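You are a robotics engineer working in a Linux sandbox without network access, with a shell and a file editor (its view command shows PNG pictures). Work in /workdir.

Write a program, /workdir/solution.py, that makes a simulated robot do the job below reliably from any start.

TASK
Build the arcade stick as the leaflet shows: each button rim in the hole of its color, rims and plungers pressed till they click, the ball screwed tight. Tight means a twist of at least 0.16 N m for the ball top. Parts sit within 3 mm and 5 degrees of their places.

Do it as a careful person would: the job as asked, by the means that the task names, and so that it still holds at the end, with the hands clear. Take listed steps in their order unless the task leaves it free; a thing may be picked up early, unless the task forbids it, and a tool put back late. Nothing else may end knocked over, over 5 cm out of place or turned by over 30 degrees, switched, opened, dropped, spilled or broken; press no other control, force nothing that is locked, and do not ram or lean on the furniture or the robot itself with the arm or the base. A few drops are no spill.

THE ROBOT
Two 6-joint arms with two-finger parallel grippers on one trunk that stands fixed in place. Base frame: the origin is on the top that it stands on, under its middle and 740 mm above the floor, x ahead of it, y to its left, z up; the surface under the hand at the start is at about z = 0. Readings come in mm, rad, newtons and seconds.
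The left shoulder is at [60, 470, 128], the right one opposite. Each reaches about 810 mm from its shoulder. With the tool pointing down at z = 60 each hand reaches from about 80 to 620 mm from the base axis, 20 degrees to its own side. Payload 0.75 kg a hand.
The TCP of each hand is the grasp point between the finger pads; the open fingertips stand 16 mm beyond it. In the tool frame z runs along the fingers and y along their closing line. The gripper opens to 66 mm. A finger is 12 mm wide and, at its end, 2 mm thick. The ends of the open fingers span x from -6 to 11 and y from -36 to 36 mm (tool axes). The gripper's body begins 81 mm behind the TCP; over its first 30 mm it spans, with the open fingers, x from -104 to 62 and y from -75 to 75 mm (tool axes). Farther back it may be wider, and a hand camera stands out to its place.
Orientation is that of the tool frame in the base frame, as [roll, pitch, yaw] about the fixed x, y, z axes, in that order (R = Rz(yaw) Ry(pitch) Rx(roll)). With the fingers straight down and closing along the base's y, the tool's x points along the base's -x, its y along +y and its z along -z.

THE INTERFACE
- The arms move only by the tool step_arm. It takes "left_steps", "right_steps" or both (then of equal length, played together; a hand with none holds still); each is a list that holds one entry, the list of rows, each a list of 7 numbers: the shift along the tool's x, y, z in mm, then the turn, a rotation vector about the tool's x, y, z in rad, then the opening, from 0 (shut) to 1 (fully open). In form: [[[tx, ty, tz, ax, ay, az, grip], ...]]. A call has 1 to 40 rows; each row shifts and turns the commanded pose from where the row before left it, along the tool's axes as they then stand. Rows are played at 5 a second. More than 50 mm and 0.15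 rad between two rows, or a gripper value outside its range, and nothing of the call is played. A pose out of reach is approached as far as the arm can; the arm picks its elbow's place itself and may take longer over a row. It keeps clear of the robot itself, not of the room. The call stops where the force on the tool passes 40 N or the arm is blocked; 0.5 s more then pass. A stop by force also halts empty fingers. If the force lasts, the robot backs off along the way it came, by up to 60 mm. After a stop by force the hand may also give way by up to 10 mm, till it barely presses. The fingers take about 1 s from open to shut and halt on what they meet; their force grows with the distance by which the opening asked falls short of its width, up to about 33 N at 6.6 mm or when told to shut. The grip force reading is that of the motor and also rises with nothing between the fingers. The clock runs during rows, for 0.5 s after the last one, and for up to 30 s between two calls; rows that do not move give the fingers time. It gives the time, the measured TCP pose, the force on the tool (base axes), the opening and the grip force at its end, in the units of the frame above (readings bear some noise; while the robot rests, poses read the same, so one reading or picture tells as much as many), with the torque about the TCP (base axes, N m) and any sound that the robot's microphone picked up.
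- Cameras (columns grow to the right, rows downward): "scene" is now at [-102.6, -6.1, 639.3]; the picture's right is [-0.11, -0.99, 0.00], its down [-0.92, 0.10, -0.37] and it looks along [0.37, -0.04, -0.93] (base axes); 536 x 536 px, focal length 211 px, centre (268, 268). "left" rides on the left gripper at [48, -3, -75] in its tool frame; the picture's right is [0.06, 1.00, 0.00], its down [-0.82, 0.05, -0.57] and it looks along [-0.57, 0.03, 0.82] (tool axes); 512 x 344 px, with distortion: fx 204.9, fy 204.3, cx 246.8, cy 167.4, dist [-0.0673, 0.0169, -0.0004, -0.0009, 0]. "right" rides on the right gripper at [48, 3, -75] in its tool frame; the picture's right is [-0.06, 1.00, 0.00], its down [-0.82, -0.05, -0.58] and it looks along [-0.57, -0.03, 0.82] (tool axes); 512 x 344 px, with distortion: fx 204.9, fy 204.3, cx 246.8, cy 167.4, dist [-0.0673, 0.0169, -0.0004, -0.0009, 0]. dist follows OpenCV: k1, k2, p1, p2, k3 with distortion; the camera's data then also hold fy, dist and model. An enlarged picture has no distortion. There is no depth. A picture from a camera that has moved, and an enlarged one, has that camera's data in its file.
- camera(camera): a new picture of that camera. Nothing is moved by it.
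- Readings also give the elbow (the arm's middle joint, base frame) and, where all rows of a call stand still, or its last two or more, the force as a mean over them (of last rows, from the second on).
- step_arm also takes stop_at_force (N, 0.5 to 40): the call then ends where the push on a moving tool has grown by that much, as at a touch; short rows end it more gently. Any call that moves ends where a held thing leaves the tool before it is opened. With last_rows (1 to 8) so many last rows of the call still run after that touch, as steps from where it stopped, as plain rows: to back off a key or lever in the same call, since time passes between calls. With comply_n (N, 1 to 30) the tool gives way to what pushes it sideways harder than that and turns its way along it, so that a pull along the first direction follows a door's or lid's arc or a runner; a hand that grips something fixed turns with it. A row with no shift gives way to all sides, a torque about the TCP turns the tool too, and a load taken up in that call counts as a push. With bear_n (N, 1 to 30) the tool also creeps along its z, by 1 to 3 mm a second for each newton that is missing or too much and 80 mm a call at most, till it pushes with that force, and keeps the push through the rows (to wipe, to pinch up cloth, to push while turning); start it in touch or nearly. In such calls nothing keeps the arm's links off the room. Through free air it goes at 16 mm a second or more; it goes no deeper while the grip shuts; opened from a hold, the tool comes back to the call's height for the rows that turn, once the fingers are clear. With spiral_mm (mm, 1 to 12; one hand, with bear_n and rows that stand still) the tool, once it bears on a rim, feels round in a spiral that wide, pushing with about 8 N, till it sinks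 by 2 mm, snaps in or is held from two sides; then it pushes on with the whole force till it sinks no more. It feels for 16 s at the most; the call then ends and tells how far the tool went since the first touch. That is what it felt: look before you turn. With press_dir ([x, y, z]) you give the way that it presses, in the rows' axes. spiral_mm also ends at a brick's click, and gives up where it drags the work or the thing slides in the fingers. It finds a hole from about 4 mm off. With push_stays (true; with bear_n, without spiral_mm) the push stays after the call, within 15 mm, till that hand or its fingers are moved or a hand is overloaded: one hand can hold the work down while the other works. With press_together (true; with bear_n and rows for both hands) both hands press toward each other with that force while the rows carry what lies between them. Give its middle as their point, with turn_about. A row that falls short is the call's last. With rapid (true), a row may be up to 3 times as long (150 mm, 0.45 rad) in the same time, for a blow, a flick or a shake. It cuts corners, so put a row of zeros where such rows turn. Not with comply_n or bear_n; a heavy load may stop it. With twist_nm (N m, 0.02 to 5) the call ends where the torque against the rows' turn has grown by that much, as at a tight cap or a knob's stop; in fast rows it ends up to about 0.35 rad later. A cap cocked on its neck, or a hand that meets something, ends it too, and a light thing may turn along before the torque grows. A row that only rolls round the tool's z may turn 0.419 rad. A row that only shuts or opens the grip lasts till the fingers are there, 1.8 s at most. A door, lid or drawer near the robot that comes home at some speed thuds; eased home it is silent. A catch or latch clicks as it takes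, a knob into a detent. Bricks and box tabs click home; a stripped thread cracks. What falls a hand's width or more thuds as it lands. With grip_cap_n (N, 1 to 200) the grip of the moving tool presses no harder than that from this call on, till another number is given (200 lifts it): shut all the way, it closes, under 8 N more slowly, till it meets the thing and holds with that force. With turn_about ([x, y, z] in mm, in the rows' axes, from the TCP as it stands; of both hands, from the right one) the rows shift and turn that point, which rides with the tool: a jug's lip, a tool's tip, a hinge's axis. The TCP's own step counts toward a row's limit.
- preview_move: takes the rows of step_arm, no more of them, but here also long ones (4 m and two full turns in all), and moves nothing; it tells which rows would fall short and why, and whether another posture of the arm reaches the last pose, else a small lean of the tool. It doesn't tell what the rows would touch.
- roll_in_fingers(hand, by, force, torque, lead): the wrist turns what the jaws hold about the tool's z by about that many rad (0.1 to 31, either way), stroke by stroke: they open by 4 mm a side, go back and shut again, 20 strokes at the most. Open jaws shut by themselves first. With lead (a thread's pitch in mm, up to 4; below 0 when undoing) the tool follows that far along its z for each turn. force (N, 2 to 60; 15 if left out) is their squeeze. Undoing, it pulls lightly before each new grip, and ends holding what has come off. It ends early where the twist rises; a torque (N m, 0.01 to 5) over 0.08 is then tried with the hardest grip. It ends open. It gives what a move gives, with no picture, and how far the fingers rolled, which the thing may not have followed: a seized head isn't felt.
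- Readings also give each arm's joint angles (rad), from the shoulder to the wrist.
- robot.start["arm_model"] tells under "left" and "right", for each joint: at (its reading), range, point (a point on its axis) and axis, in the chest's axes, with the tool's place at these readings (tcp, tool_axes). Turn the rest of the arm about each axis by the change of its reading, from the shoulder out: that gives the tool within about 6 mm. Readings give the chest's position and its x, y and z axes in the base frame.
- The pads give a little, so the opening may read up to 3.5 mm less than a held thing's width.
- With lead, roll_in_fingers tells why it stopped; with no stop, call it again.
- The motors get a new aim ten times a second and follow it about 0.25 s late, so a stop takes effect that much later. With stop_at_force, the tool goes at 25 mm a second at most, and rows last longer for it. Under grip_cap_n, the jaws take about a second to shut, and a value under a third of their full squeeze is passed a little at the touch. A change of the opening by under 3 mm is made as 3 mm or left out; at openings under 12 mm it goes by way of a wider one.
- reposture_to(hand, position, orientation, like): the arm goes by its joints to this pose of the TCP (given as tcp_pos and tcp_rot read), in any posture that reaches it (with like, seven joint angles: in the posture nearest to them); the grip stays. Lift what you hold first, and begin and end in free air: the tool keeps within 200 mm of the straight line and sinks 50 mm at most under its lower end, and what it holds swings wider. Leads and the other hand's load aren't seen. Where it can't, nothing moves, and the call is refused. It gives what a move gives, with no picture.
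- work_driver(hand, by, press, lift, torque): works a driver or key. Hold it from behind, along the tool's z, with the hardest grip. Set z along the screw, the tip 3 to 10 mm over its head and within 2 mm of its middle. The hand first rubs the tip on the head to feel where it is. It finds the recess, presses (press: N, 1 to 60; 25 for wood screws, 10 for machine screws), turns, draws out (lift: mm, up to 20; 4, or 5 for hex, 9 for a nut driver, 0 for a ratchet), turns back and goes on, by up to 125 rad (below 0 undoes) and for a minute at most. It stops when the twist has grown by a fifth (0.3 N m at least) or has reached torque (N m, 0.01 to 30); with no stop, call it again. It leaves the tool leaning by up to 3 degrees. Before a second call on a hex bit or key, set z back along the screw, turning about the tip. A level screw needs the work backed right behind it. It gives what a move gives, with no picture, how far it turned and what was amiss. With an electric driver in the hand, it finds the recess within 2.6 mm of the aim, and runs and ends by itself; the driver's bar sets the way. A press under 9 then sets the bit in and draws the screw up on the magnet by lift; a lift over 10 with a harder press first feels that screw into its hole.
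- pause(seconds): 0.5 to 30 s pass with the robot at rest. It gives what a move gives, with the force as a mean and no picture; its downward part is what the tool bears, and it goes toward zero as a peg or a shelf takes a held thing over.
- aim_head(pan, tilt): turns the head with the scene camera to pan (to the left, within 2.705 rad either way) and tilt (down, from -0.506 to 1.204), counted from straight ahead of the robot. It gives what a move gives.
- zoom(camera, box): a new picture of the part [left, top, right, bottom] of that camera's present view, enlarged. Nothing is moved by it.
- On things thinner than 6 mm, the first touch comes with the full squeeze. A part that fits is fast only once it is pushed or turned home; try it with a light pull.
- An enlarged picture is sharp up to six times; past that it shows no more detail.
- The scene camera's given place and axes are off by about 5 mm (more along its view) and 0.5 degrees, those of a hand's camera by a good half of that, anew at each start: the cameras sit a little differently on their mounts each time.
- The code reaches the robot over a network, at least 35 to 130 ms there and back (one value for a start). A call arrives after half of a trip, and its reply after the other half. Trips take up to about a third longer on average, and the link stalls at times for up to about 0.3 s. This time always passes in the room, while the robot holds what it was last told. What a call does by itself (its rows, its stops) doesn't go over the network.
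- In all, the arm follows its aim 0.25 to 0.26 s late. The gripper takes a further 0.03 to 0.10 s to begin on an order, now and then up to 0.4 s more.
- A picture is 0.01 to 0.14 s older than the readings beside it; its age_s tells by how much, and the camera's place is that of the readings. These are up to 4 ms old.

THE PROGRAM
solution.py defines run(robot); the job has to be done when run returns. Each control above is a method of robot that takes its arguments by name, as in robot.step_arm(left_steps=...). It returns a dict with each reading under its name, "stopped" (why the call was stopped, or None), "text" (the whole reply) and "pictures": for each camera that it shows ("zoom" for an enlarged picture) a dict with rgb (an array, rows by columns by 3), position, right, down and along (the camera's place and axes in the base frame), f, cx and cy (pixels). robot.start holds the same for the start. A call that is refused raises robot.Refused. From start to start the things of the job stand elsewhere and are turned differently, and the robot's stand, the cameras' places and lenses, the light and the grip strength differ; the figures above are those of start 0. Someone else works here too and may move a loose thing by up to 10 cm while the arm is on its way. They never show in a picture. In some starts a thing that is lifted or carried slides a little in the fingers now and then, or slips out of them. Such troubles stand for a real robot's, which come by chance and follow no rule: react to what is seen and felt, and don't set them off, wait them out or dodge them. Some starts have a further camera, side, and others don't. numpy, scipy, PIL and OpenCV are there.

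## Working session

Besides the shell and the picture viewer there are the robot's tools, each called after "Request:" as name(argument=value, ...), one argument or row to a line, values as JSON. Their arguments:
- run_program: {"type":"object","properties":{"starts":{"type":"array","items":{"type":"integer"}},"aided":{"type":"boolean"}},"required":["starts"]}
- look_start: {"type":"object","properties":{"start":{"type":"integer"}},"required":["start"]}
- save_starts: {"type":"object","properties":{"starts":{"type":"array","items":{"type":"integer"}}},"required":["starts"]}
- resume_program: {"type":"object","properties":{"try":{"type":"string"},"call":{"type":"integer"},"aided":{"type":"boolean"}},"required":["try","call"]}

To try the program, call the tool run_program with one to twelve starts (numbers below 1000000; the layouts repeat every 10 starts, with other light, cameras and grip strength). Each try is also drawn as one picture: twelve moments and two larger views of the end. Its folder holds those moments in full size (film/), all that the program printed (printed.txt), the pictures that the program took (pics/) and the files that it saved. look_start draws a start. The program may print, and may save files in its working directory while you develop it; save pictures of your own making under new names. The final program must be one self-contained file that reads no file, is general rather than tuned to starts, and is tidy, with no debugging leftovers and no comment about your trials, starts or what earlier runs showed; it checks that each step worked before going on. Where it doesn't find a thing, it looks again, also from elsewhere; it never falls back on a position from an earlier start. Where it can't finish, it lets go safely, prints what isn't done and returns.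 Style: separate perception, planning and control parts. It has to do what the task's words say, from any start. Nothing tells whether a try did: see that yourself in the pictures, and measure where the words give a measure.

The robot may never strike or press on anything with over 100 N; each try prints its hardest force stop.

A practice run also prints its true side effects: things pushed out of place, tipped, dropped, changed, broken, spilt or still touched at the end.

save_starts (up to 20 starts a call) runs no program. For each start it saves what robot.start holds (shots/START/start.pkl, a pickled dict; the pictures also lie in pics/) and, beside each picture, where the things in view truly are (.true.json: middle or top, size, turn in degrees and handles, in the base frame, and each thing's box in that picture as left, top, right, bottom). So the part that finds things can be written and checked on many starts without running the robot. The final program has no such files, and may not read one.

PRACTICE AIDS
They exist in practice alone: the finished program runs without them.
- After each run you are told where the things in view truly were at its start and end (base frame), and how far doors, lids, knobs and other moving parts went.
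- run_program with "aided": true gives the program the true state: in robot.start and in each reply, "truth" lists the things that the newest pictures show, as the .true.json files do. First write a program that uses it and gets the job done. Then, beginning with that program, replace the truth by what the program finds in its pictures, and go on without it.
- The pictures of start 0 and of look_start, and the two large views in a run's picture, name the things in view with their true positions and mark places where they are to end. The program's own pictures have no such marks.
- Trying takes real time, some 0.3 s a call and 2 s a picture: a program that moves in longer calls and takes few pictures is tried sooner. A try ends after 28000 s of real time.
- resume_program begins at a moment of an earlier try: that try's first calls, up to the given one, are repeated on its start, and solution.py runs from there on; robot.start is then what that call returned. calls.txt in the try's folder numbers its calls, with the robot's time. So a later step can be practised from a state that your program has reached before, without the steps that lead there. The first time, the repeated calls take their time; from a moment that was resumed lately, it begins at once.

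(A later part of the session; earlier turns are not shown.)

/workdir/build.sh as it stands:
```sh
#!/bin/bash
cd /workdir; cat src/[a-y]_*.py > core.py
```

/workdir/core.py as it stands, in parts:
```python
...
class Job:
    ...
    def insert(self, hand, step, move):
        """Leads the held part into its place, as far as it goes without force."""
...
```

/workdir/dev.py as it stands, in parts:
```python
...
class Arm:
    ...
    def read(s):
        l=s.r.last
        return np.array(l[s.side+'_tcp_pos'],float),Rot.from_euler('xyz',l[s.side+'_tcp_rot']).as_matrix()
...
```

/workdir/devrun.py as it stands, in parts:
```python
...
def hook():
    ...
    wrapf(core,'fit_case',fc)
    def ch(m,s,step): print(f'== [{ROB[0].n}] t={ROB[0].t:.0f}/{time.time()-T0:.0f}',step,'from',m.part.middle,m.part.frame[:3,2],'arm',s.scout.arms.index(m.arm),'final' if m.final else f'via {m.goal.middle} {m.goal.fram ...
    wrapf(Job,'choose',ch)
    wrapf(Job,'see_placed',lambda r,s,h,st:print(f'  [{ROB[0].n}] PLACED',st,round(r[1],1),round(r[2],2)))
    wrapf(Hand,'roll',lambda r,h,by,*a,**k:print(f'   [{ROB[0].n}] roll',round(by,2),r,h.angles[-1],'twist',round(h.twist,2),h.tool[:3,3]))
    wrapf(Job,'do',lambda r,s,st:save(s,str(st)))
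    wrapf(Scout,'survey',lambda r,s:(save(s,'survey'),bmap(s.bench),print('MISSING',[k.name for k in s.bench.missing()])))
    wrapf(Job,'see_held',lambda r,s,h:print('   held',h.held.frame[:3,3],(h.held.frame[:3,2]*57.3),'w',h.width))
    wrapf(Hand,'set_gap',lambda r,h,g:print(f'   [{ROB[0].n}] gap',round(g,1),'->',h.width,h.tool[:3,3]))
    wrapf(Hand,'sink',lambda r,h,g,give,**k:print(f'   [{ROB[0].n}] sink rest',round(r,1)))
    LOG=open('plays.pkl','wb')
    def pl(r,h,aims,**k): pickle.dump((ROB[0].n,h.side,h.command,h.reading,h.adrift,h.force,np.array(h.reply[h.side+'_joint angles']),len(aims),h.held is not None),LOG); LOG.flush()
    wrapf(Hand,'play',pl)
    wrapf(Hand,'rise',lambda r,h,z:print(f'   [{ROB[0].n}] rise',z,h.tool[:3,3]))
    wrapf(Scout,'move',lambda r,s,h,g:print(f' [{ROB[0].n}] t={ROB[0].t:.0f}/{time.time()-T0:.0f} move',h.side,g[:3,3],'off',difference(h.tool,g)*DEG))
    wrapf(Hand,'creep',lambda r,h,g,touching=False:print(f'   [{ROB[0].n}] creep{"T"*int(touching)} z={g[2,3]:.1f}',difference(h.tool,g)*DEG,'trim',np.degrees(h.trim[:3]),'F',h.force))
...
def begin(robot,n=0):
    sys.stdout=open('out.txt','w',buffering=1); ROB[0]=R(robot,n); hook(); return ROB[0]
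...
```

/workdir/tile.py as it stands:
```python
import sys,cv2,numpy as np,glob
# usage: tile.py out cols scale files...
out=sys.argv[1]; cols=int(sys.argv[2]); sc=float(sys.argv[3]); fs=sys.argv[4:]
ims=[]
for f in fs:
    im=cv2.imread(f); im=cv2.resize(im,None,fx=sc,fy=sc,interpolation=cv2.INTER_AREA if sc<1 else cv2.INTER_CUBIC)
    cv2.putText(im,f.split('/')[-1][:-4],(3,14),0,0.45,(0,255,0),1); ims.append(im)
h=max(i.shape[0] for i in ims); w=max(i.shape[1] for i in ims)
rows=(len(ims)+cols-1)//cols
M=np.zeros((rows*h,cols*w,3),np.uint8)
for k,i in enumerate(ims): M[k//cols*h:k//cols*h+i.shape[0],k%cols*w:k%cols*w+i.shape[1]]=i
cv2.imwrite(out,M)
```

```bash
cd /workdir && grep -v 'rise\| gap' runs/027_start0/out.txt | cut -c1-130 | head -120
```

```text
== [430] t=0/1 ball on the shaft from [ 362.  -484.8   16.4] [0. 0. 1.] arm 1 final cost 1.5 pick z [0.0, 0.0, -1.0] place z [0.0,
 [431] t=547/4 move right [ 355.8 -484.5   74.2] off [-0.8 -0.4 -0.9 -0.1  0.2  0.1]
   [432] creep z=62.2 [-0.4  0.  -1.3  0.3 -0.1 -0.2] trim [ 0.1 -0.  -0.1] F [1.2 0.6 5.9]
  [433] identify red -> ball 0.95 [ 363.  -484.6   14.7] [0. 0. 1.]
   [434] creep z=46.5 [-0.2 -1.2 -0.5  0.3  0.2 -0.1] trim [ 0.2 -0.1 -0.1] F [0.5 0.5 5. ]
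   [435] creep z=34.5 [ 0.4 -1.2 -0.1  0.4  0.2 -0. ] trim [ 0.2 -0.2  0.1] F [1.5 0.  6.3]
   [436] creep z=26.5 [ 0.1 -0.6 -0.3  0.8 -0.1  0.1] trim [ 0.3 -0.2  0. ] F [2.3 0.2 5.7]
   [437] creep z=20.5 [-0.3 -0.9 -0.   0.8  0.  -0.1] trim [ 0.3 -0.2  0. ] F [ 0.7 -0.3  5.1]
 [441] t=563/21 move right [177.9  24.4 158.1] off [ 1.7 -0.9 -2.7 -0.2 -0.3 -0.1]
   [442] creep z=144.1 [ 0.2 -0.1 -1.7 -0.3 -0.2 -0. ] trim [-0.  -0.1  0. ] F [0.1 0.5 3.9]
  [443] see_held fit ball 0.96 moved [-0.5  0.4  1.9  0.   0.   0. ] mid [178.   26.4 138.7]
   held [-0.7 -0.1 20. ] [  0.   -0.  -57.3] w 32.0
  [444] case 117 moved [-0.1  1.9 -0.7  0.3  0.5  0. ]
   [445] creep z=129.9 [-0.8  0.1  0.4 -0.2 -0.8 -0.1] trim [-0.1 -0.1 -0. ] F [0.3 2.3 5.2]
   [446] creep z=121.9 [-0.8  0.2 -0.4 -0.2 -0.8  0. ] trim [-0.1 -0.1 -0.1] F [0.6 2.7 5.5]
  [447] see_held fit ball 0.98 moved [ 0.2 -0.6  0.1  0.   0.   0. ] mid [178.8  29.9 117.9]
   held [-0.3  0.3 19.9] [  0.    0.  -57.3] w 32.0
  [448] case 125 moved [ 0.1 -0.1 -0.4  0.1  0.3  0. ]
   [449] creep z=117.8 [-0.4 -0.4 -1.1 -0.1 -0.6  0. ] trim [-0.1 -0.  -0.3] F [-0.5  0.2  4.6]
   [450] creep z=115.3 [-0.5 -0.9 -1.4 -0.2 -0.5  0. ] trim [-0.1 -0.  -0.5] F [-2.7 -6.6  1.6]
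   [451] creep z=111.4 [-0.3 -0.1 -0.7 -0.3 -0.5  0.1] trim [-0.1 -0.1 -0.4] F [-1.9 -4.9  3.8]
   [452] creep z=108.1 [-0.3 -0.1  2.4 -0.2 -0.6 -0.2] trim [-0.1 -0.1 -0.3] F [ 2.2  9.3 15.4]
   [453] creepT z=108.1 [-0.4 -0.1  2.5 -0.1 -0.6 -0.2] trim [-0.1  0.   0.1] F [ 2.8  8.9 16.1]
   [453] sink rest 6.3
   [454] roll 3.76 True 2.484 twist 0.08 [179.5  31.6 109.6]
   [457] roll -4.07 True -1.576 twist -0.04 [180.1  31.2 109.1]
  [459] case 126 moved [-0.2  0.1 -0.1  0.1  0.3 -0. ]
  [459] see_placed fit ball 0.89 moved [ 0.2 -0.1  3.5  0.   0.   0. ] mid [179.5  31.3 108. ]
  [459] PLACED ball on the shaft 6.9 0.89
   [460] creep z=125.8 [ 0.8 -0.9 -1.8  0.  -0.3  0. ] trim [-0.   0.2 -0.5] F [0.3 2.9 5.9]
   [461] creep z=118.8 [ 0.3 -0.9 -0.6 -0.   0.1  0. ] trim [ 0.   0.2 -0.6] F [0.7 3.3 5.3]
   [462] creep z=113.8 [ 0.4 -0.1 -0.9 -0.   0.1  0.1] trim [ 0.   0.2 -0.7] F [0.3 2.4 5.2]
   [465] roll 4.08 True 2.489 twist 0.05 [179.1  32.1 110. ]
   [468] roll -4.07 True -1.576 twist -0.03 [179.6  31.4 108.5]
  [470] case 129 moved [-0.1 -0.3 -0.1  0.1  0.3  0.1]
  [470] see_placed fit ball 0.88 moved [ 0.3 -0.1  2.9  0.   0.   0. ] mid [179.3  31.  107.3]
  [470] PLACED ball on the shaft 6.3 0.88
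   [471] creep z=125.1 [ 0.2 -1.4 -1.4  0.2 -0.1 -0. ] trim [ 0.   0.3 -0.6] F [0.7 2.3 4.5]
   [472] creep z=118.1 [-0.8 -0.9 -0.8  0.2 -0.1  0.1] trim [-0.   0.4 -0.9] F [0.8 2.5 5.4]
   [473] creep z=113.1 [ 0.5  0.  -0.8  0.2 -0.4 -0.3] trim [-0.   0.4 -1. ] F [2.1 2.1 4.8]
   [476] roll 4.07 True 2.492 twist 0.1 [179.2  31.9 111.6]
   [479] roll -4.07 True -1.571 twist 0.03 [179.8  31.2 110.6]
  [481] case 128 moved [ 0.3  0.1 -0.1  0.1  0.3  0. ]
  [481] see_placed fit ball 0.86 moved [ 0.2 -0.1  2.2  0.   0.   0. ] mid [179.6  31.1 106.7]
  [481] PLACED ball on the shaft 5.6 0.86
   [482] creep z=124.5 [ 1.9 -0.4 -2.8  0.  -0.1  0.1] trim [ 0.1 -0.  -0.3] F [-2.2 -4.7  1.4]
   [483] creep z=117.5 [ 1.1 -1.4  0.1 -0.2  0.3  0.1] trim [ 0.2 -0.  -0.3] F [0.  2.2 4.9]
   [484] creep z=112.5 [0.2 0.2 0.5 0.2 0.7 0.1] trim [ 0.2 -0.1 -0.1] F [-0.6  3.4  5.5]
   [487] roll 4.09 True 2.491 twist 0.07 [179.4  31.4 111.2]
   [490] roll -4.07 True -1.566 twist -0.03 [180.2  31.2 110.3]
  [492] case 128 moved [-0.6  0.1 -0.1  0.2  0.3 -0. ]
  [492] see_placed fit ball 0.89 moved [ 0.3 -0.1  1.7  0.   0.   0. ] mid [179.1  31.2 106.2]
  [492] PLACED ball on the shaft 5.1 0.89
   [493] creep z=124.0 [ 0.1 -0.1 -2.2 -0.2 -0.2  0.1] trim [-0.1 -0.1 -0.1] F [0.9 2.3 4.4]
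   [494] creep z=117.0 [-0.1 -0.2 -0.2 -0.1 -0.3  0.1] trim [-0.1 -0.1 -0.1] F [1.3 2.9 6.1]
   [495] creep z=112.0 [-0.2 -0.2 -1.  -0.1 -0.3  0.2] trim [-0.1 -0.1 -0.2] F [1.4 1.6 5. ]
   [498] roll 4.06 True 2.485 twist 0.08 [179.2  31.5 109.6]
   [501] roll -4.07 True -1.576 twist -0.03 [179.6  31.7 109.9]
  [503] case 128 moved [ 0.3 -0.1 -0.2  0.1  0.3 -0. ]
  [503] see_placed fit ball 0.86 moved [ 0.3 -0.1  1.   0.   0.   0. ] mid [179.4  31.2 105.4]
  [503] PLACED ball on the shaft 4.4 0.86
   [504] creep z=123.2 [ 0.3 -1.  -3.7 -0.1 -0.1 -0. ] trim [-0.   0.  -0.5] F [1.1 5.6 4.6]
   [505] creep z=116.2 [ 0.6 -0.3 -0.7  0.1 -0.1  0.1] trim [ 0.   0.1 -0.6] F [-0.9  1.1  5. ]
   [506] creep z=111.2 [ 0.5 -0.6 -1.4 -0.2  0.2  0.2] trim [ 0.1 -0.  -0.7] F [-2.1 -5.5  1.7]
   [509] roll 4.09 True 2.491 twist 0.06 [179.   32.1 108. ]
   [512] roll -4.07 True -1.578 twist -0.01 [179.4  32.5 106.6]
  [514] case 130 moved [-0.3  0.   0.1  0.1  0.3  0. ]
  [514] see_placed fit ball 0.89 moved [ 0.3 -0.1  0.4  0.   0.   0. ] mid [179.1  31.2 104.9]
  [514] PLACED ball on the shaft 3.8 0.89
   [515] creep z=122.7 [ 0.4  0.2 -0.9  0.1 -0.1  0.1] trim [-0.   0.  -0.2] F [0.9 2.5 4.9]
   [516] creep z=115.7 [-0.4 -0.6 -0.2  0.1 -0.1  0.1] trim [-0.   0.2 -0.4] F [1.  3.1 4.9]
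   [517] creep z=110.7 [-0.3 -0.  -0.8 -0.2 -0.   0.1] trim [-0.   0.1 -0.4] F [-0.3 -0.8  3.7]
   [520] roll 4.08 True 2.484 twist 0.07 [179.8  30.6 109.3]
   [523] roll -4.07 True -1.573 twist 0.01 [179.7  30.3 108.1]
  [525] case 127 moved [ 0.2 -0.2 -0.   0.2  0.3  0. ]
  [525] see_placed fit ball 0.86 moved [ 0.3 -0.1 -0.3  0.   0.   0. ] mid [179.3  31.  104.3]
  [525] PLACED ball on the shaft 3.1 0.86
   [526] creep z=122.1 [ 0.9  0.7 -2.3  0.1 -0.1 -0. ] trim [ 0.  -0.1 -0.1] F [1.3 3.  4.2]
   [527] creep z=115.1 [ 0.4 -0.3 -0.7  0.2 -0.1  0. ] trim [ 0.  -0.  -0.3] F [1.6 2.3 5.3]
   [528] creep z=110.1 [ 0.1 -0.5 -0.5  0.1 -0.1  0. ] trim [ 0.   0.1 -0.6] F [1.1 2.7 5.1]
   [531] roll 4.08 True 2.484 twist 0.07 [179.3  31.4 108.9]
   [534] roll -4.06 True -1.567 twist -0.01 [179.8  31.9 108.7]
  [536] case 130 moved [ 0.  -0.1  0.1  0.1  0.3 -0. ]
  [536] see_placed fit ball 0.85 moved [ 0.3 -0.1 -0.9  0.   0.   0. ] mid [179.4  30.9 103.8]
  [536] PLACED ball on the shaft 2.5 0.85
   [537] creep z=121.6 [ 0.8 -0.5 -2.6 -0.  -0.1  0.2] trim [ 0.   0.  -0.3] F [0.1 2.8 5.2]
   [538] creep z=114.6 [ 0.7 -1.1 -0.9 -0.  -0.1  0.2] trim [ 0.   0.1 -0.6] F [0.2 2.1 5.6]
   [539] creep z=109.6 [-0.5 -0.7 -2.5 -0.4  0.4 -0. ] trim [ 0.  -0.  -0.6] F [-2.6 -7.5  1.4]
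   [542] roll 4.08 True 2.485 twist 0.04 [179.4  31.  105.8]
   [545] roll -4.06 True -1.571 twist 0.01 [179.6  30.3 103.5]
  [547] case 136 moved [-0.3  0.  -0.   0.1  0.3  0. ]
  [547] see_placed fit ball 0.89 moved [ 0.3 -0.1 -1.5  0.   0.   0. ] mid [179.1  31.  103. ]
  [547] PLACED ball on the shaft 1.9 0.89
   [548] creep z=120.8 [ 0.7 -0.2 -2.   0.1 -0.1  0.2] trim [ 0.   0.1 -0.3] F [1.7 1.9 5.5]
   [549] creep z=113.8 [-0.4  0.1 -1.1  0.1 -0.1  0.3] trim [-0.   0.1 -0.6] F [2.  1.6 5.2]
   [550] creep z=108.8 [-0.2 -1.  -4.9 -0.7 -0.2 -0.1] trim [-0.1 -0.1 -0.7] F [-0.1  0.8  2.1]
   [553] roll 4.07 True 2.489 twist 0.09 [178.9  31.1 101.8]
   [556] roll -4.07 True -1.578 twist -0.03 [179.7  31.7 101.1]
  [558] case 138 moved [0.  0.  0.  0.2 0.3 0. ]
  [558] see_placed fit ball 0.83 moved [ 0.3 -0.1 -2.2  0.   0.   0. ] mid [179.   31.  102.4]
  [558] PLACED ball on the shaft 1.2 0.83
   [559] creep z=120.2 [ 0.4 -0.9 -2.4 -0.4 -0.1  0.5] trim [-0.  -0.1 -0.2] F [1.1 4.5 4.2]
   [560] creep z=113.2 [ 0.3 -1.2 -0.2  0.  -0.2  0.3] trim [-0.   0.1 -0.5] F [0.7 3.7 5. ]
   [561] creep z=108.2 [-0.5  1.  -0.3  0.3  0.1  0.2] trim [-0.   0.1 -0.5] F [0.3 1.6 6. ]
  [564] step_arm: stopped in row 11 (right hand): the torque grew by the amount asked; the commanded pose is now the measured one 
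   [564] roll 4.09 False 0.262 twist -0.2 [179.1  31.5 106.2]
   [566] roll -1.82 True -1.573 twist 0.03 [178.7  31.3 106.3]
  [569] case 137 moved [ 0.1  0.  -0.3  0.2  0.4  0. ]
  [569] see_placed fit ball 0.92 moved [ 0.1 -0.  -2.4  0.   0.   0. ] mid [179.  31. 102.]
  [569] PLACED ball on the shaft 1.0 0.92
   [570] creep z=119.8 [ 0.5 -0.2 -1.  -0.  -0.1 -0. ] trim [ 0.  -0.  -0.1] F [0.3 2.7 5.3]
   [571] creep z=112.8 [ 0.6 -0.  -0.1 -0.  -0.1  0. ] trim [ 0.  -0.  -0.1] F [0.1 2.9 5.1]
   [572] creep z=107.8 [-0.7 -0.6 -1.  -0.4  0.4  0.1] trim [ 0.  -0.2  0.1] F [-0.8 -1.9  3.1]
   [575] roll 0.04 True -1.562 twist 0.2 [178.8  31.1 106.7]
   [576] roll 0.04 True -1.524 twist 0.23 [179.   31.1 106.7]
   [577] roll 0.04 True -1.491 twist 0.29 [179.1  31.1 106.7]
   [578] roll 0.04 True -1.45 twist 0.3 [179.2  31.  106.7]
   [579] roll 0.04 True -1.412 twist 0.31 [179.2  31.  106.7]
   [580] roll 0.04 True -1.372 twist 0.38 [179.3  31.  106.7]
   [581] roll 0.04 True -1.333 twist 0.4 [179.3  31.  106.7]
```

```bash
cd /workdir && tail -12 runs/027_start0/out.txt | cut -c1-130; python3 tile.py a.png 3 0.8 runs/027_start0/v/v0459*.jpg runs/027_start0/v/v0569*.jpg $(ls runs/027_start0/v/*.jpg | tail -1); cat > solution.py <<'E'
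import sys; sys.path.insert(0,'/workdir')
import devrun
def run(robot): devrun.full(robot)
E
cat >> devrun.py <<'E'
def full(robot):
    r=begin(robot,0)
    try: core.run(r)
    except Exception: traceback.print_exc(file=sys.stdout)
    print('END',r.n,r.t,time.time()-T0)
E
sed -i 's/\[a-y\]/[a-z]/' build.sh; ./build.sh; cp solution.py full.py
```

```text
    return self.place(step)
           ~~~~~~~~~~^^^^^^
  File "/workdir/core.py", line 1833, in place
    self.screw(hand, step)
    ~~~~~~~~~~^^^^^^^^^^^^
  File "/workdir/core.py", line 1814, in screw
    hand.set_gap(gap, relax=False)
    ~~~~~~~~~~~~^^^^^^^^^^^^^^^^^^
  File "/workdir/devrun.py", line 23, in g
    r=fn(*a,**k); after(r,*a,**k); return r
                  ~~~~~^^^^^^^^^^
TypeError: hook.<locals>.<lambda>() got an unexpected keyword argument 'relax'
```

View /workdir/a.png

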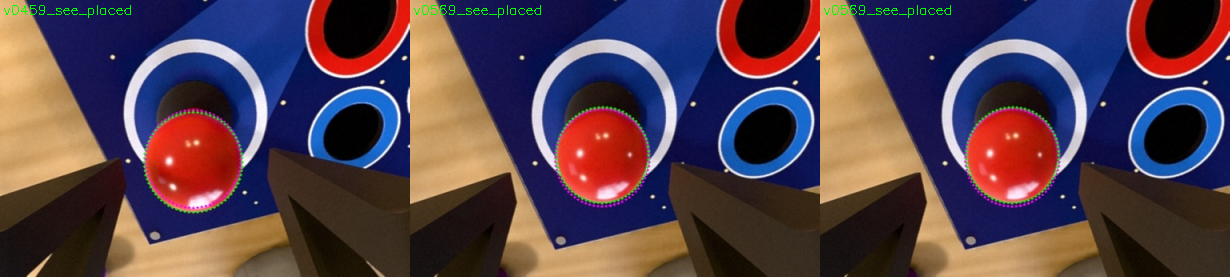

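```bash
cd /workdir && sed -i "s/wrapf(Hand,'set_gap',lambda r,h,g:/wrapf(Hand,'set_gap',lambda r,h,g,**k:/" devrun.py && cat > summ.py <<'E'
import sys,re
for d in sys.argv[1:]:
    L=open(f'/workdir/runs/{d}/out.txt').read().split('\n')
    print('=====',d)
    done=0
    for l in L:
        if l.endswith(': done'): done+=1; continue
        if l.startswith('== '):
            if 'via' in l: print(l[:200])
            continue
        if l.startswith(('SAVED',' [','   [','   held','  cal')) or re.match(r'\s+\[\d+\] (identify|case|see_|PLACED)',l) or 'heard: snap' in l and 'stopped' not in l or 'torque grew' in l or not l: continue
        print(f'({done})',l[:200])
    print('done',done)
E
```

```text
(no output)
```

Request:
run_program(
  starts=[101,102],
)

```text
start 101: the program ran to its end; ended at 1229 s after 993 calls; force stops 1, the hardest at 46 N; side effects: none; picture: runs/028_start101/film.png
truly, at the start (base frame, mm): arcade stick case middle [266.0, 38.0, 47.0], turned -153.0 degrees; dust cover middle [382.0, -157.0, 15.0], turned -90.0 degrees; red button rim middle [39.0, 306.0, 12.0], turned 122.0 degrees; yellow button rim middle [317.0, 407.0, 12.0], turned 5.0 degrees; green button rim middle [325.0, 347.0, 12.0], turned -160.0 degrees; blue button rim middle [205.0, 245.0, 12.0], turned 155.0 degrees; orange button rim middle [247.0, 339.0, 12.0], turned 71.0 degrees; purple button rim middle [128.0, 263.0, 12.0], turned -92.0 degrees; pink button rim middle [165.0, 361.0, 12.0], turned 72.0 degrees; teal button rim middle [285.0, 254.0, 12.0], turned 3.0 degrees; white plunger middle [445.0, -376.0, 11.0], turned 60.0 degrees; white plunger middle [584.0, -210.0, 11.0], turned 163.0 degrees; white plunger middle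 [289.0, -296.0, 11.0], turned 146.0 degrees; white plunger middle [263.0, -388.0, 11.0], turned 166.0 degrees; white plunger middle [467.0, -197.0, 11.0], turned -44.0 degrees; white plunger middle [253.0, -434.0, 11.0], turned 88.0 degrees
truly, at the end (base frame, mm): arcade stick case middle [266.0, 38.0, 47.0], turned -153.0 degrees; dust cover middle [339.0, 97.0, 54.0], turned -134.0 degrees; shaft sleeve middle [122.0, -137.0, 14.0], turned -7.0 degrees; red button rim middle [277.0, 43.0, 48.0], turned -115.0 degrees; yellow button rim middle [239.0, 13.0, 48.0], turned 62.0 degrees; green button rim middle [194.0, -5.0, 48.0], turned 152.0 degrees; blue button rim middle [258.0, 90.0, 48.0], turned 140.0 degrees; orange button rim middle [220.0, 59.0, 48.0], turned 41.0 degrees; purple button rim middle [175.0, 41.0, 48.0], turned -123.0 degrees; pink button rim middle [229.0, -48.0, 48.0], turned -135.0 degrees; teal button rim middle [190.0, -68.0, 48.0], turned 78.0 degrees; white plunger middle [239.0, 13.0, 56.0], turned -15.0 degrees; white plunger middle [258.0, 90.0, 56.0], turned -147.0 degrees; white plunger middle [194.0, -5.0, 56.0], turned 173.0 degrees; white plunger middle [277.0, 43.0, 56.0], turned 94.0 degrees; white plunger middle [220.0, 59.0, 56.0], turned -43.0 degrees

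start 102: the program ran to its end; ended at 442 s after 353 calls; force stops 0; side effects: none; picture: runs/028_start102/film.png
truly, at the start (base frame, mm): arcade stick case middle [286.0, 12.0, 47.0], turned -92.0 degrees; dust cover middle [459.0, -138.0, 15.0], turned -93.0 degrees; shaft sleeve middle [166.0, -385.0, 14.0], turned -162.0 degrees; red button rim middle [373.0, 288.0, 12.0], turned 66.0 degrees; yellow button rim middle [407.0, 209.0, 12.0], turned -19.0 degrees; green button rim middle [375.0, 467.0, 12.0], turned 33.0 degrees; blue button rim middle [307.0, 270.0, 12.0], turned 63.0 degrees; orange button rim middle [435.0, 44.0, 12.0], turned 56.0 degrees; purple button rim middle [148.0, 284.0, 12.0], turned -35.0 degrees; pink button rim middle [248.0, 231.0, 12.0], turned 70.0 degrees; teal button rim middle [432.0, 143.0, 12.0], turned -161.0 degrees; white plunger middle [142.0, 38.0, 11.0], turned 139.0 degrees; white plunger middle [306.0, -279.0, 11.0], turned 179.0 degrees; white plunger middle [359.0, -454.0, 11.0], turned 9.0 degrees; white plunger middle [524.0, -304.0, 11.0], turned -149.0 degrees; white plunger middle [85.0, -155.0, 11.0], turned -38.0 degrees
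truly, at the end (base frame, mm): arcade stick case middle [282.0, -47.0, 47.0], turned -93.0 degrees; dust cover middle [459.0, -138.0, 15.0], turned -93.0 degrees; shaft sleeve middle [166.0, -385.0, 14.0], turned -162.0 degrees; red button rim middle [373.0, 288.0, 12.0], turned 66.0 degrees; yellow button rim middle [407.0, 209.0, 12.0], turned -19.0 degrees; green button rim middle [375.0, 467.0, 12.0], turned 33.0 degrees; blue button rim middle [307.0, 270.0, 12.0], turned 63.0 degrees; orange button rim middle [435.0, 44.0, 12.0], turned 56.0 degrees; purple button rim middle [148.0, 284.0, 12.0], turned -35.0 degrees; pink button rim middle [339.0, -122.0, 49.0], turned -156.0 degrees; teal button rim middle [337.0, -166.0, 48.0], turned 137.0 degrees; white plunger middle [142.0, 38.0, 11.0], turned 139.0 degrees; white plunger middle [306.0, -279.0, 11.0], turned 179.0 degrees; white plunger middle [359.0, -454.0, 11.0], turned 9.0 degrees; white plunger middle [524.0, -304.0, 11.0], turned -149.0 degrees; white plunger middle [85.0, -155.0, 11.0], turned -38.0 degrees
```

```bash
cd /workdir; ls runs | tail -2; python3 summ.py $(ls runs | tail -2)
```

```text
028_start101
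028_start102
===== 028_start101
(0)   [1] camera:  taken
(0)   [56] camera:  taken
(0) MISSING []
(14)   [766] step_arm: stopped in row 1 (right hand): the force on the tool passed its limit at 46 N (the readings are from after the stop); the commanded pose is now the measured one stopped in row 1 (rig
(14) white plunger in the orange rim: the white plunger did not click
(17) sleeve on the shaft: the right hand did not get to its goal
(17) sleeve on the shaft: the right hand did not get to its goal
(17) sleeve on the shaft: the right hand did not get to its goal
(17) sleeve on the shaft: the right hand did not get to its goal
(17) sleeve on the shaft: the right hand did not get to its goal
(17) sleeve on the shaft: the right hand did not get to its goal
(17) sleeve on the shaft: the right hand did not get to its goal
(17) sleeve on the shaft: the right hand did not get to its goal
(17) sleeve on the shaft: the right hand did not get to its goal
(17) sleeve on the shaft: the right hand did not get to its goal
(17) sleeve on the shaft: the right hand did not get to its goal
(17) sleeve on the shaft: the right hand did not get to its goal
(17) Stopped: too many tries.  Not done:
(17)   sleeve on the shaft
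(17)   ball on the shaft
(17) END 993 1229.0 1418.1839113235474
done 17
===== 028_start102
(0)   [1] camera:  taken
(0)   [9] camera:  taken
(0)   [60] camera:  taken
(0) MISSING []
== [135] t=220/238 teal rim in its hole from [420.1 144.4  11.5] [0. 0. 1.] arm 0 via [110. 120.  12.] [0. 0. 1.] cost 15.4 pick z [-0.0, -0.13, -0.99] place z [-0.07, -0.11, -0.99]
(1) pink rim in its hole: the left hand did not get to its goal
(1) pink rim in its hole: the left hand did not get to its goal
(1) pink rim in its hole: the left hand did not get to its goal
(1) pink rim in its hole: the left hand did not get to its goal
(1) pink rim in its hole: the left hand did not get to its goal
(1) pink rim in its hole: the left hand did not get to its goal
(1) pink rim in its hole: the left hand did not get to its goal
(1) pink rim in its hole: the left hand did not get to its goal
(1) pink rim in its hole: the left hand did not get to its goal
(1) pink rim in its hole: the left hand did not get to its goal
(1) pink rim in its hole: the left hand did not get to its goal
(1) pink rim in its hole: the left hand did not get to its goal
(1) Stopped: too many tries.  Not done:
(1)   pink rim in its hole
(1)   green rim in its hole
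(1)   yellow rim in its hole
(1)   red rim in its hole
(1)   purple rim in its hole
(1)   orange rim in its hole
(1)   blue rim in its hole
(1)   black plunger in the teal rim
(1)   black plunger in the pink rim
(1)   white plunger in the green rim
(1)   white plunger in the yellow rim
(1)   white plunger in the red rim
(1)   white plunger in the purple rim
(1)   white plunger in the orange rim
(1)   white plunger in the blue rim
(1)   dust cover on the shaft
(1)   sleeve on the shaft
(1)   ball on the shaft
(1) END 353 442.5 470.94383478164673
done 1
```

```bash
cd /workdir; grep -n -m1 -B14 -A6 'did not get' runs/028_start101/out.txt | cut -c1-220; echo; grep -n -m1 -B32 -A22 'did not click' runs/028_start101/out.txt | cut -c1-170
```

```text
929-   [865] creepT z=86.1 [1.  0.1 0.8 0.4 0.6 2.2] trim [ 0.1  0.2 -0.5] F [0.8 2.6 5. ]
930-   [866] creepT z=81.2 [0.8 0.1 0.4 0.4 0.6 2.3] trim [ 0.1  0.2 -0.4] F [1.4 3.4 4.5]
931-   [867] creepT z=75.8 [ 0.7 -0.3  0.1  0.4  0.6  2.3] trim [ 0.1  0.2 -0.4] F [1.3 2.2 6.5]
932-   [868] creepT z=70.1 [ 0.8  0.  -0.7  0.4  0.6  2.3] trim [ 0.1  0.1 -0.5] F [1.5 3.2 6.4]
933-   [869] creepT z=68.2 [0.9 0.  0.2 0.4 0.6 2.3] trim [ 0.1  0.1 -0.4] F [1.  2.7 5.5]
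934-   [869] sink rest 0.2
935-   [871] gap 45.8 -> 46.1 [339.   74.9  68.4]
936-   [872] rise 52.0 [338.1  74.6 121.1]
937-  [873] case 72 moved [ 0.3  0.   0.3 -0.2 -0.1 -0. ]
938-  [873] see_placed fit dust cover 1.0 moved [-0.4 -0.  -1.6  0.   0.   0. ] mid [346.4  81.   53.8]
939-  [873] PLACED dust cover on the shaft -0.1 1.0
940-SAVED dust cover on the shaft at call 873
941-dust cover on the shaft: done
942-== [873] t=1111/1319 sleeve on the shaft from [ 133.  -158.    14.9] [0. 0. 1.] arm 0 final cost 4.2 pick z [0.07, -0.25, -0.97] place z [0.18, -0.18, -0.97]
943:sleeve on the shaft: the right hand did not get to its goal
944-   [876] gap 42.6 -> 42.5 [355.4 447.3 197.2]
945-   [878] rise 0.0 [355.3 447.3 197. ]
946-   [881] gap 58.1 -> 58.3 [338.5  75.1 125.1]
947-   [883] rise 24.665070256125716 [337.4  74.1 147.3]
948-== [883] t=1121/1327 sleeve on the shaft from [ 133.  -158.    14.9] [0. 0. 1.] arm 0 final cost 4.2 pick z [0.07, -0.25, -0.97] place z [0.18, -0.18, -0.97]
949-sleeve on the shaft: the right hand did not get to its goal

791-   [741] creep z=94.0 [ 0.6  0.1 -0.7  0.  -0.3 -1.1] trim [-0.1 -0.4  0.5] F [1.8 2.8 5. ]
792-   [742] creep z=91.5 [-0.8  0.2  0.1  0.1 -0.2 -0.8] trim [-0.1 -0.4  0.4] F [0.  1.3 4.9]
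793-   [743] creep z=89.2 [-0.   0.3  0.7  0.  -0.3 -1. ] trim [-0.1 -0.3  0.4] F [0.1 1.3 4.8]
794-   [744] creep z=87.4 [ 0.3 -0.7 -0.2  0.  -0.3 -1.1] trim [-0.1 -0.2  0.2] F [1.7 1.2 4.6]
795-   [745] creep z=84.7 [-0.3 -0.3 -0.5 -0.  -0.4 -0.9] trim [-0.2 -0.2  0.1] F [-0.7 -3.   3.1]
796-   [746] creep z=83.0 [-0.4 -0.6 -0.8 -0.4 -0.1 -1.3] trim [-0.1 -0.3  0.2] F [ -3.2 -10.1   1. ]
797-   [746] sink rest -0.8
798-   [747] creep z=80.5 [-0.3  0.4  0.4  0.  -0.2 -1. ] trim [-0.1 -0.3  0.2] F [0.7 2.5 5.7]
799-   [747] sink rest 0.4
800-   [749] gap 31.9 -> 32.0 [226.6  38.   81.3]
801-   [750] rise 52.0 [227.6  38.5 132.9]
802- [751] t=966/1115 move right [226.1  37.5 122.8] off [-0.   0.3  0.  -0.5 -0.1 -0.3]
803-   [752] creep z=110.8 [-0.3  0.4 -1.2 -0.3 -0.1 -0.4] trim [-0.1 -0.1  0.2] F [0.6 1.9 5.4]
804-  [753] case 203 moved [ 0.   0.2 -0.6  0.2  0.2  0. ]
805-  [753] see_placed fit white plunger 0.53 moved [ 0.1 -0.  -1.5  0.   0.   0. ] mid [227.6  40.7  56.8]
806-  [753] PLACED white plunger in the orange rim 1.2 0.53
807-   [754] creep z=98.5 [-0.6  0.1 -0.1 -0.1  0.1  0.2] trim [-0.1 -0.2  0.2] F [0.1 1.7 5.2]
808-   [755] creep z=92.5 [ 0.8  0.3 -0.6 -0.1 -0.   0. ] trim [-0.1 -0.3  0.4] F [0.7 1.1 5.8]
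809-   [756] creep z=88.5 [ 0.8 -0.3 -1.  -0.3 -0.  -0. ] trim [-0.1 -0.4  0.5] F [-0.3 -0.6  4.6]
810-   [757] creep z=83.5 [ 0.7 -0.3  2.8  0.1  0.1 -0.1] trim [-0.  -0.3  0.6] F [ 1.3  3.3 11.1]
811-   [758] creepT z=82.3 [ 0.9  0.3  3.8  0.3 -0.1  0.3] trim [-0.  -0.   0.9] F [ 1.4  2.3 15.1]
812-   [759] creepT z=82.1 [ 0.9  0.5  3.9  0.7 -0.2  0.3] trim [-0.   0.2  1.2] F [ 1.5  1.4 16.9]
813-   [760] creepT z=81.9 [ 0.9  0.6  4.   1.2 -0.4  0.2] trim [-0.   0.6  1.4] F [ 1.   0.1 19.9]
814-   [761] creepT z=81.9 [ 1.1  0.6  4.   1.9 -0.3  0.2] trim [0.  0.9 1.6] F [ 0.8 -0.2 22.3]
815-   [762] creepT z=81.8 [ 1.4  1.1  3.9  2.8 -0.1 -0. ] trim [0.1 1.3 1.9] F [ 0.6 -1.5 25. ]
816-   [763] creepT z=81.7 [ 1.4  1.2  4.   2.3 -0.3 -0.1] trim [0.1 1.7 1.9] F [ -7.2 -20.5  18.1]
817-   [764] creepT z=81.8 [ 1.3  1.4  3.7  2.9 -0.5  0. ] trim [0.1 2.  2.1] F [ 0.9 -4.6 34.1]
818-   [765] creepT z=81.5 [ 1.2  1.5  4.   2.6 -0.7  0. ] trim [0.2 2.5 2.1] F [ -5.2 -20.6  22.2]
819-  [766] step_arm: stopped in row 1 (right hand): the force on the tool passed its limit at 46 N (the readings are from after the stop); the commanded pose is now the 
820-   [766] creepT z=81.5 [ 1.9  1.8  5.1  3.  -0.8 -0.2] trim [0. 0. 0.] F [-0.6 -0.8  1.1]
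821-   [766] sink rest 10.1
822-   [767] rise 40 [230.5  44.4 137.2]
823:white plunger in the orange rim: the white plunger did not click
824-   [770] gap 39.7 -> 39.6 [355.6 448.5 197.5]
825-   [772] rise 0.0 [356.  448.4 197.2]
826-   [774] gap 12.0 -> 11.9 [229.3  45.3 141.2]
827-   [775] rise 8.788958060140573 [229.6  45.3 159.7]
828- [777] t=991/1147 move right [226.1  37.7 122.8] off [-1.4 -0.7 -0.7 -0.1  0.2 -0. ]
829-   [778] creep z=110.8 [-1.4 -0.1 -0.3 -0.2  0.1 -0.1] trim [-0.1 -0.   0.1] F [1.1 1.7 5.5]
830-  [779] case 202 moved [ 0.1 -0.  -0.7  0.2  0.2 -0. ]
831-  [779] see_placed fit white plunger 0.58 moved [-0.1  0.2 -1.7  0.   0.   0. ] mid [227.5  40.9  56.6]
832-  [779] PLACED white plunger in the orange rim 1.1 0.58
833-   [780] creep z=98.4 [-0.4 -0.2 -1.  -0.3 -0.  -0.5] trim [-0.  -0.1  0.2] F [2.  1.1 5.6]
834-   [781] creep z=92.4 [ 0.5  0.1 -0.5 -0.1 -0.5 -0.6] trim [-0.1 -0.2  0.1] F [0.9 1.6 4.5]
835-   [782] creep z=88.4 [-0.2 -0.2 -1.8 -0.1 -0.2 -1. ] trim [-0.1 -0.2 -0. ] F [-0.4 -5.3  4. ]
836-   [783] creep z=82.6 [ 0.2  0.5  4.   0.3 -0.2 -1.1] trim [-0.1 -0.   0.1] F [1.3 1.7 9.9]
837-   [784] creepT z=82.5 [ 0.3  0.7  3.6  0.5 -0.3 -0.8] trim [-0.1  0.2  0.4] F [-1.6 -5.9 10.8]
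838-   [785] creepT z=82.1 [ 0.5  0.9  4.4  0.6 -0.3 -0.9] trim [-0.1  0.5  0.7] F [-0.2 -1.4 12.8]
839-   [786] creepT z=82.5 [ 0.6  1.3  3.7  0.9 -0.4 -0.8] trim [-0.   0.8  1. ] F [-0.7 -1.3 18.3]
840-   [787] creepT z=82.2 [ 0.6  1.4  3.9  1.1 -0.5 -0.6] trim [-0.   1.1  1.3] F [ 1.6 -2.2 22.7]
841-  [788] step_arm:  heard: snap
842-   [788] creepT z=82.1 [ 0.6  1.7  3.2  1.5 -0.7 -0.5] trim [-0.   1.3  1.5] F [ 0.8 -2.  25.3]
843-   [788] sink rest 8.9
844-   [790] rise 40 [228.   43.5 124.6]
845-SAVED white plunger in the orange rim at call 790
```

```bash
cd /workdir && head -14 runs/028_start102/out.txt | cut -c1-170; grep -n '^==\|SAVED' runs/028_start102/out.txt | cut -c1-220; grep -n -m1 -B22 -A8 'did not get' runs/028_start102/out.txt | cut -c1-170
```

```text
  [1] camera:  taken
 [3] t=4/5 move right [ 350.1 -470.   200. ] off [-1.1 -1.2 -4.4  0.2  0.2  0. ]
 [5] t=10/10 move left [259.9  58.7 146.8] off [ 0.6 -0.3 -0.5 -0.2 -0.1 -0.3]
 [8] t=18/17 move left [342.3 511.7 200. ] off [ 0.9 -0.1 -0.9  0.4  0.   0. ]
  [9] camera:  taken
 [10] t=22/22 move left [270.    2.5 146.8] off [-0.4  2.2 -3.   0.2  0.2 -0.3]
 [13] t=25/26 move left [306.2  10.6 214.4] off [ 0.7  2.5 -3.2  0.3  0.3 -0. ]
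 [16] t=34/33 move left [234.8 -52.  155.5] off [-0.2  2.6 -1.2  0.3  0.1  0. ]
 [19] t=38/37 move left [214.   44.9 190.1] off [ 1.2 -0.1  0.5  0.1 -0.   0.1]
 [22] t=41/41 move left [270.   59.9 190.1] off [ 0.5  1.1 -2.8  0.3  0.2  0. ]
 [25] t=45/45 move left [287.6 -21.5 155.5] off [-1.2  2.4 -2.3  0.7  0.3 -0. ]
 [28] t=51/51 move left [231.5 -13.5 146.8] off [ 0.6  0.3  0.3 -0.2 -0.1  0.1]
  cal [0.12, 0.11, 0.12, 0.14, 0.08, 0.16, 0.11] [ 1.  -0.3  0.1 -1.1  0.2 -1.1] [-0.8 -0.5  6.8] [-15.2  -2.5   0.2] [0.19, 0.13]
 [31] t=54/55 move left [248.9 -30.9 227.3] off [ 0.5 -1.  -3.4  0.4  0.   0.2]
72:SAVED survey at call 135
74:== [135] t=220/238 teal rim in its hole from [420.1 144.4  11.5] [0. 0. 1.] arm 0 via [110. 120.  12.] [0. 0. 1.] cost 15.4 pick z [-0.0, -0.13, -0.99] place z [-0.07, -0.11, -0.99]
99:== [157] t=248/272 teal rim in its hole from [110.4 119.1  11.8] [-0.  0.  1.] arm 1 final cost 3.5 pick z [-0.12, 0.22, -0.97] place z [0.0, 0.26, -0.97]
149:SAVED teal rim in its hole at call 201
151:== [201] t=302/333 pink rim in its hole from [235.1 230.1  12.1] [0. 0. 1.] arm 0 final cost 5.4 pick z [-0.5, 0.0, -0.87] place z [0.35, -0.35, -0.87]
163-   [215] creep z=111.4 [ 1.   0.5 -1.2  0.2  0.4 -0.1] trim [-0.1 -0.1  0.2] F [ 1.4 -4.4  5.5]
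164-  [216] see_held fit pink rim 0.98 moved [ 0.3  0.4 -1.8  1.2  1.2 -0. ] mid [ 328.2 -116.1   89.3]
165-   held [-9.1 -0.5 32.7] [ 30.5  -0.  -48.5] w 26.7
166-  [217] case 63 moved [ 0.8  0.  -0.5 -0.2 -0.2 -0.2]
167-   [218] creep z=100.4 [ 0.3  0.1 -3.3  1.1  1.3 -1.4] trim [-0.1 -0.2 -0. ] F [ 1.7 -8.9  5.6]
168-   [219] creep z=92.4 [-0.3  0.4  0.6  0.8  1.2 -1.5] trim [-0.1 -0.2  0.1] F [ 2.7 -6.1  4.9]
169-  [220] see_held fit pink rim 0.97 moved [ 0.1 -0.1  0.2 -0.3 -0.3  0. ] mid [ 328.8 -120.7   72.6]
170-   held [-8.9 -0.5 32.5] [ 30.1   0.  -48.7] w 26.7
171-  [221] case 60 moved [-0.4  0.1  0.5  0.2  0.1  0. ]
172-   [222] creep z=88.6 [-0.3  0.7 -0.3 -0.1  0.5 -1.6] trim [-0.1 -0.2  0.1] F [-1.3  2.1  3.3]
173-   [223] creep z=86.1 [ 1.5  0.9  0.9 -0.2 -0.2 -1.5] trim [-0.1 -0.1 -0.1] F [ 2.6 -6.8  5.3]
174-   [224] creep z=84.6 [ 1.   0.6  0.8 -0.5 -0.  -1.7] trim [-0.1  0.  -0.3] F [ 2.5 -6.   5.4]
175-   [225] creep z=82.9 [-0.5  0.2  0.5 -0.4  0.2 -1.9] trim [-0.1  0.1 -0.4] F [ 2.2 -5.6  4.8]
176-   [226] creep z=80.9 [ 0.7  0.9 -1.4 -0.2  0.2 -1.5] trim [-0.1  0.  -0.4] F [-1.4  2.6  4.1]
177-   [227] creep z=77.6 [ 0.6  0.   0.9 -0.4  0.3 -1.7] trim [-0.2  0.1 -0.5] F [-0.2 -0.4  5. ]
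178-   [228] creep z=77.6 [ 0.5  0.  -0.8 -0.5  0.4 -1.9] trim [-0.2  0.1 -0.6] F [ 2.5 -7.2  5.5]
179-   [228] sink rest -0.8
180-   [229] creep z=73.8 [ 0.4  0.6 -0.7  0.   0.4 -2. ] trim [-0.2 -0.  -0.5] F [-4.6 14.7  0.3]
181-   [230] creep z=71.1 [ 0.8  0.1 -0.6 -0.4  0.3 -2.1] trim [-0.2 -0.  -0.7] F [ 2.4 -8.3  6. ]
182-   [230] sink rest -0.6
183-   [232] gap 37.0 -> 36.7 [ 323.  -115.2   69.7]
184-   [233] rise 52.0 [ 321.1 -114.2  122.5]
185:pink rim in its hole: the left hand did not get to its goal
186-   [236] gap 48.7 -> 48.6 [ 320.5 -114.   123.3]
187-   [238] rise 26.341511159117644 [ 317.7 -113.9  149.5]
188-   [241] gap 33.9 -> 33.8 [ 348.  -474.2  204. ]
189-   [243] rise 0.0 [ 348.  -474.5  203.7]
190-pink rim in its hole: the left hand did not get to its goal
191-   [246] gap 60.6 -> 60.8 [ 317.6 -113.9  151.9]
192-   [248] rise 0.0 [ 316.9 -114.   151.9]
193-   [251] gap 33.9 -> 33.8 [ 347.4 -475.8  203.3]
```

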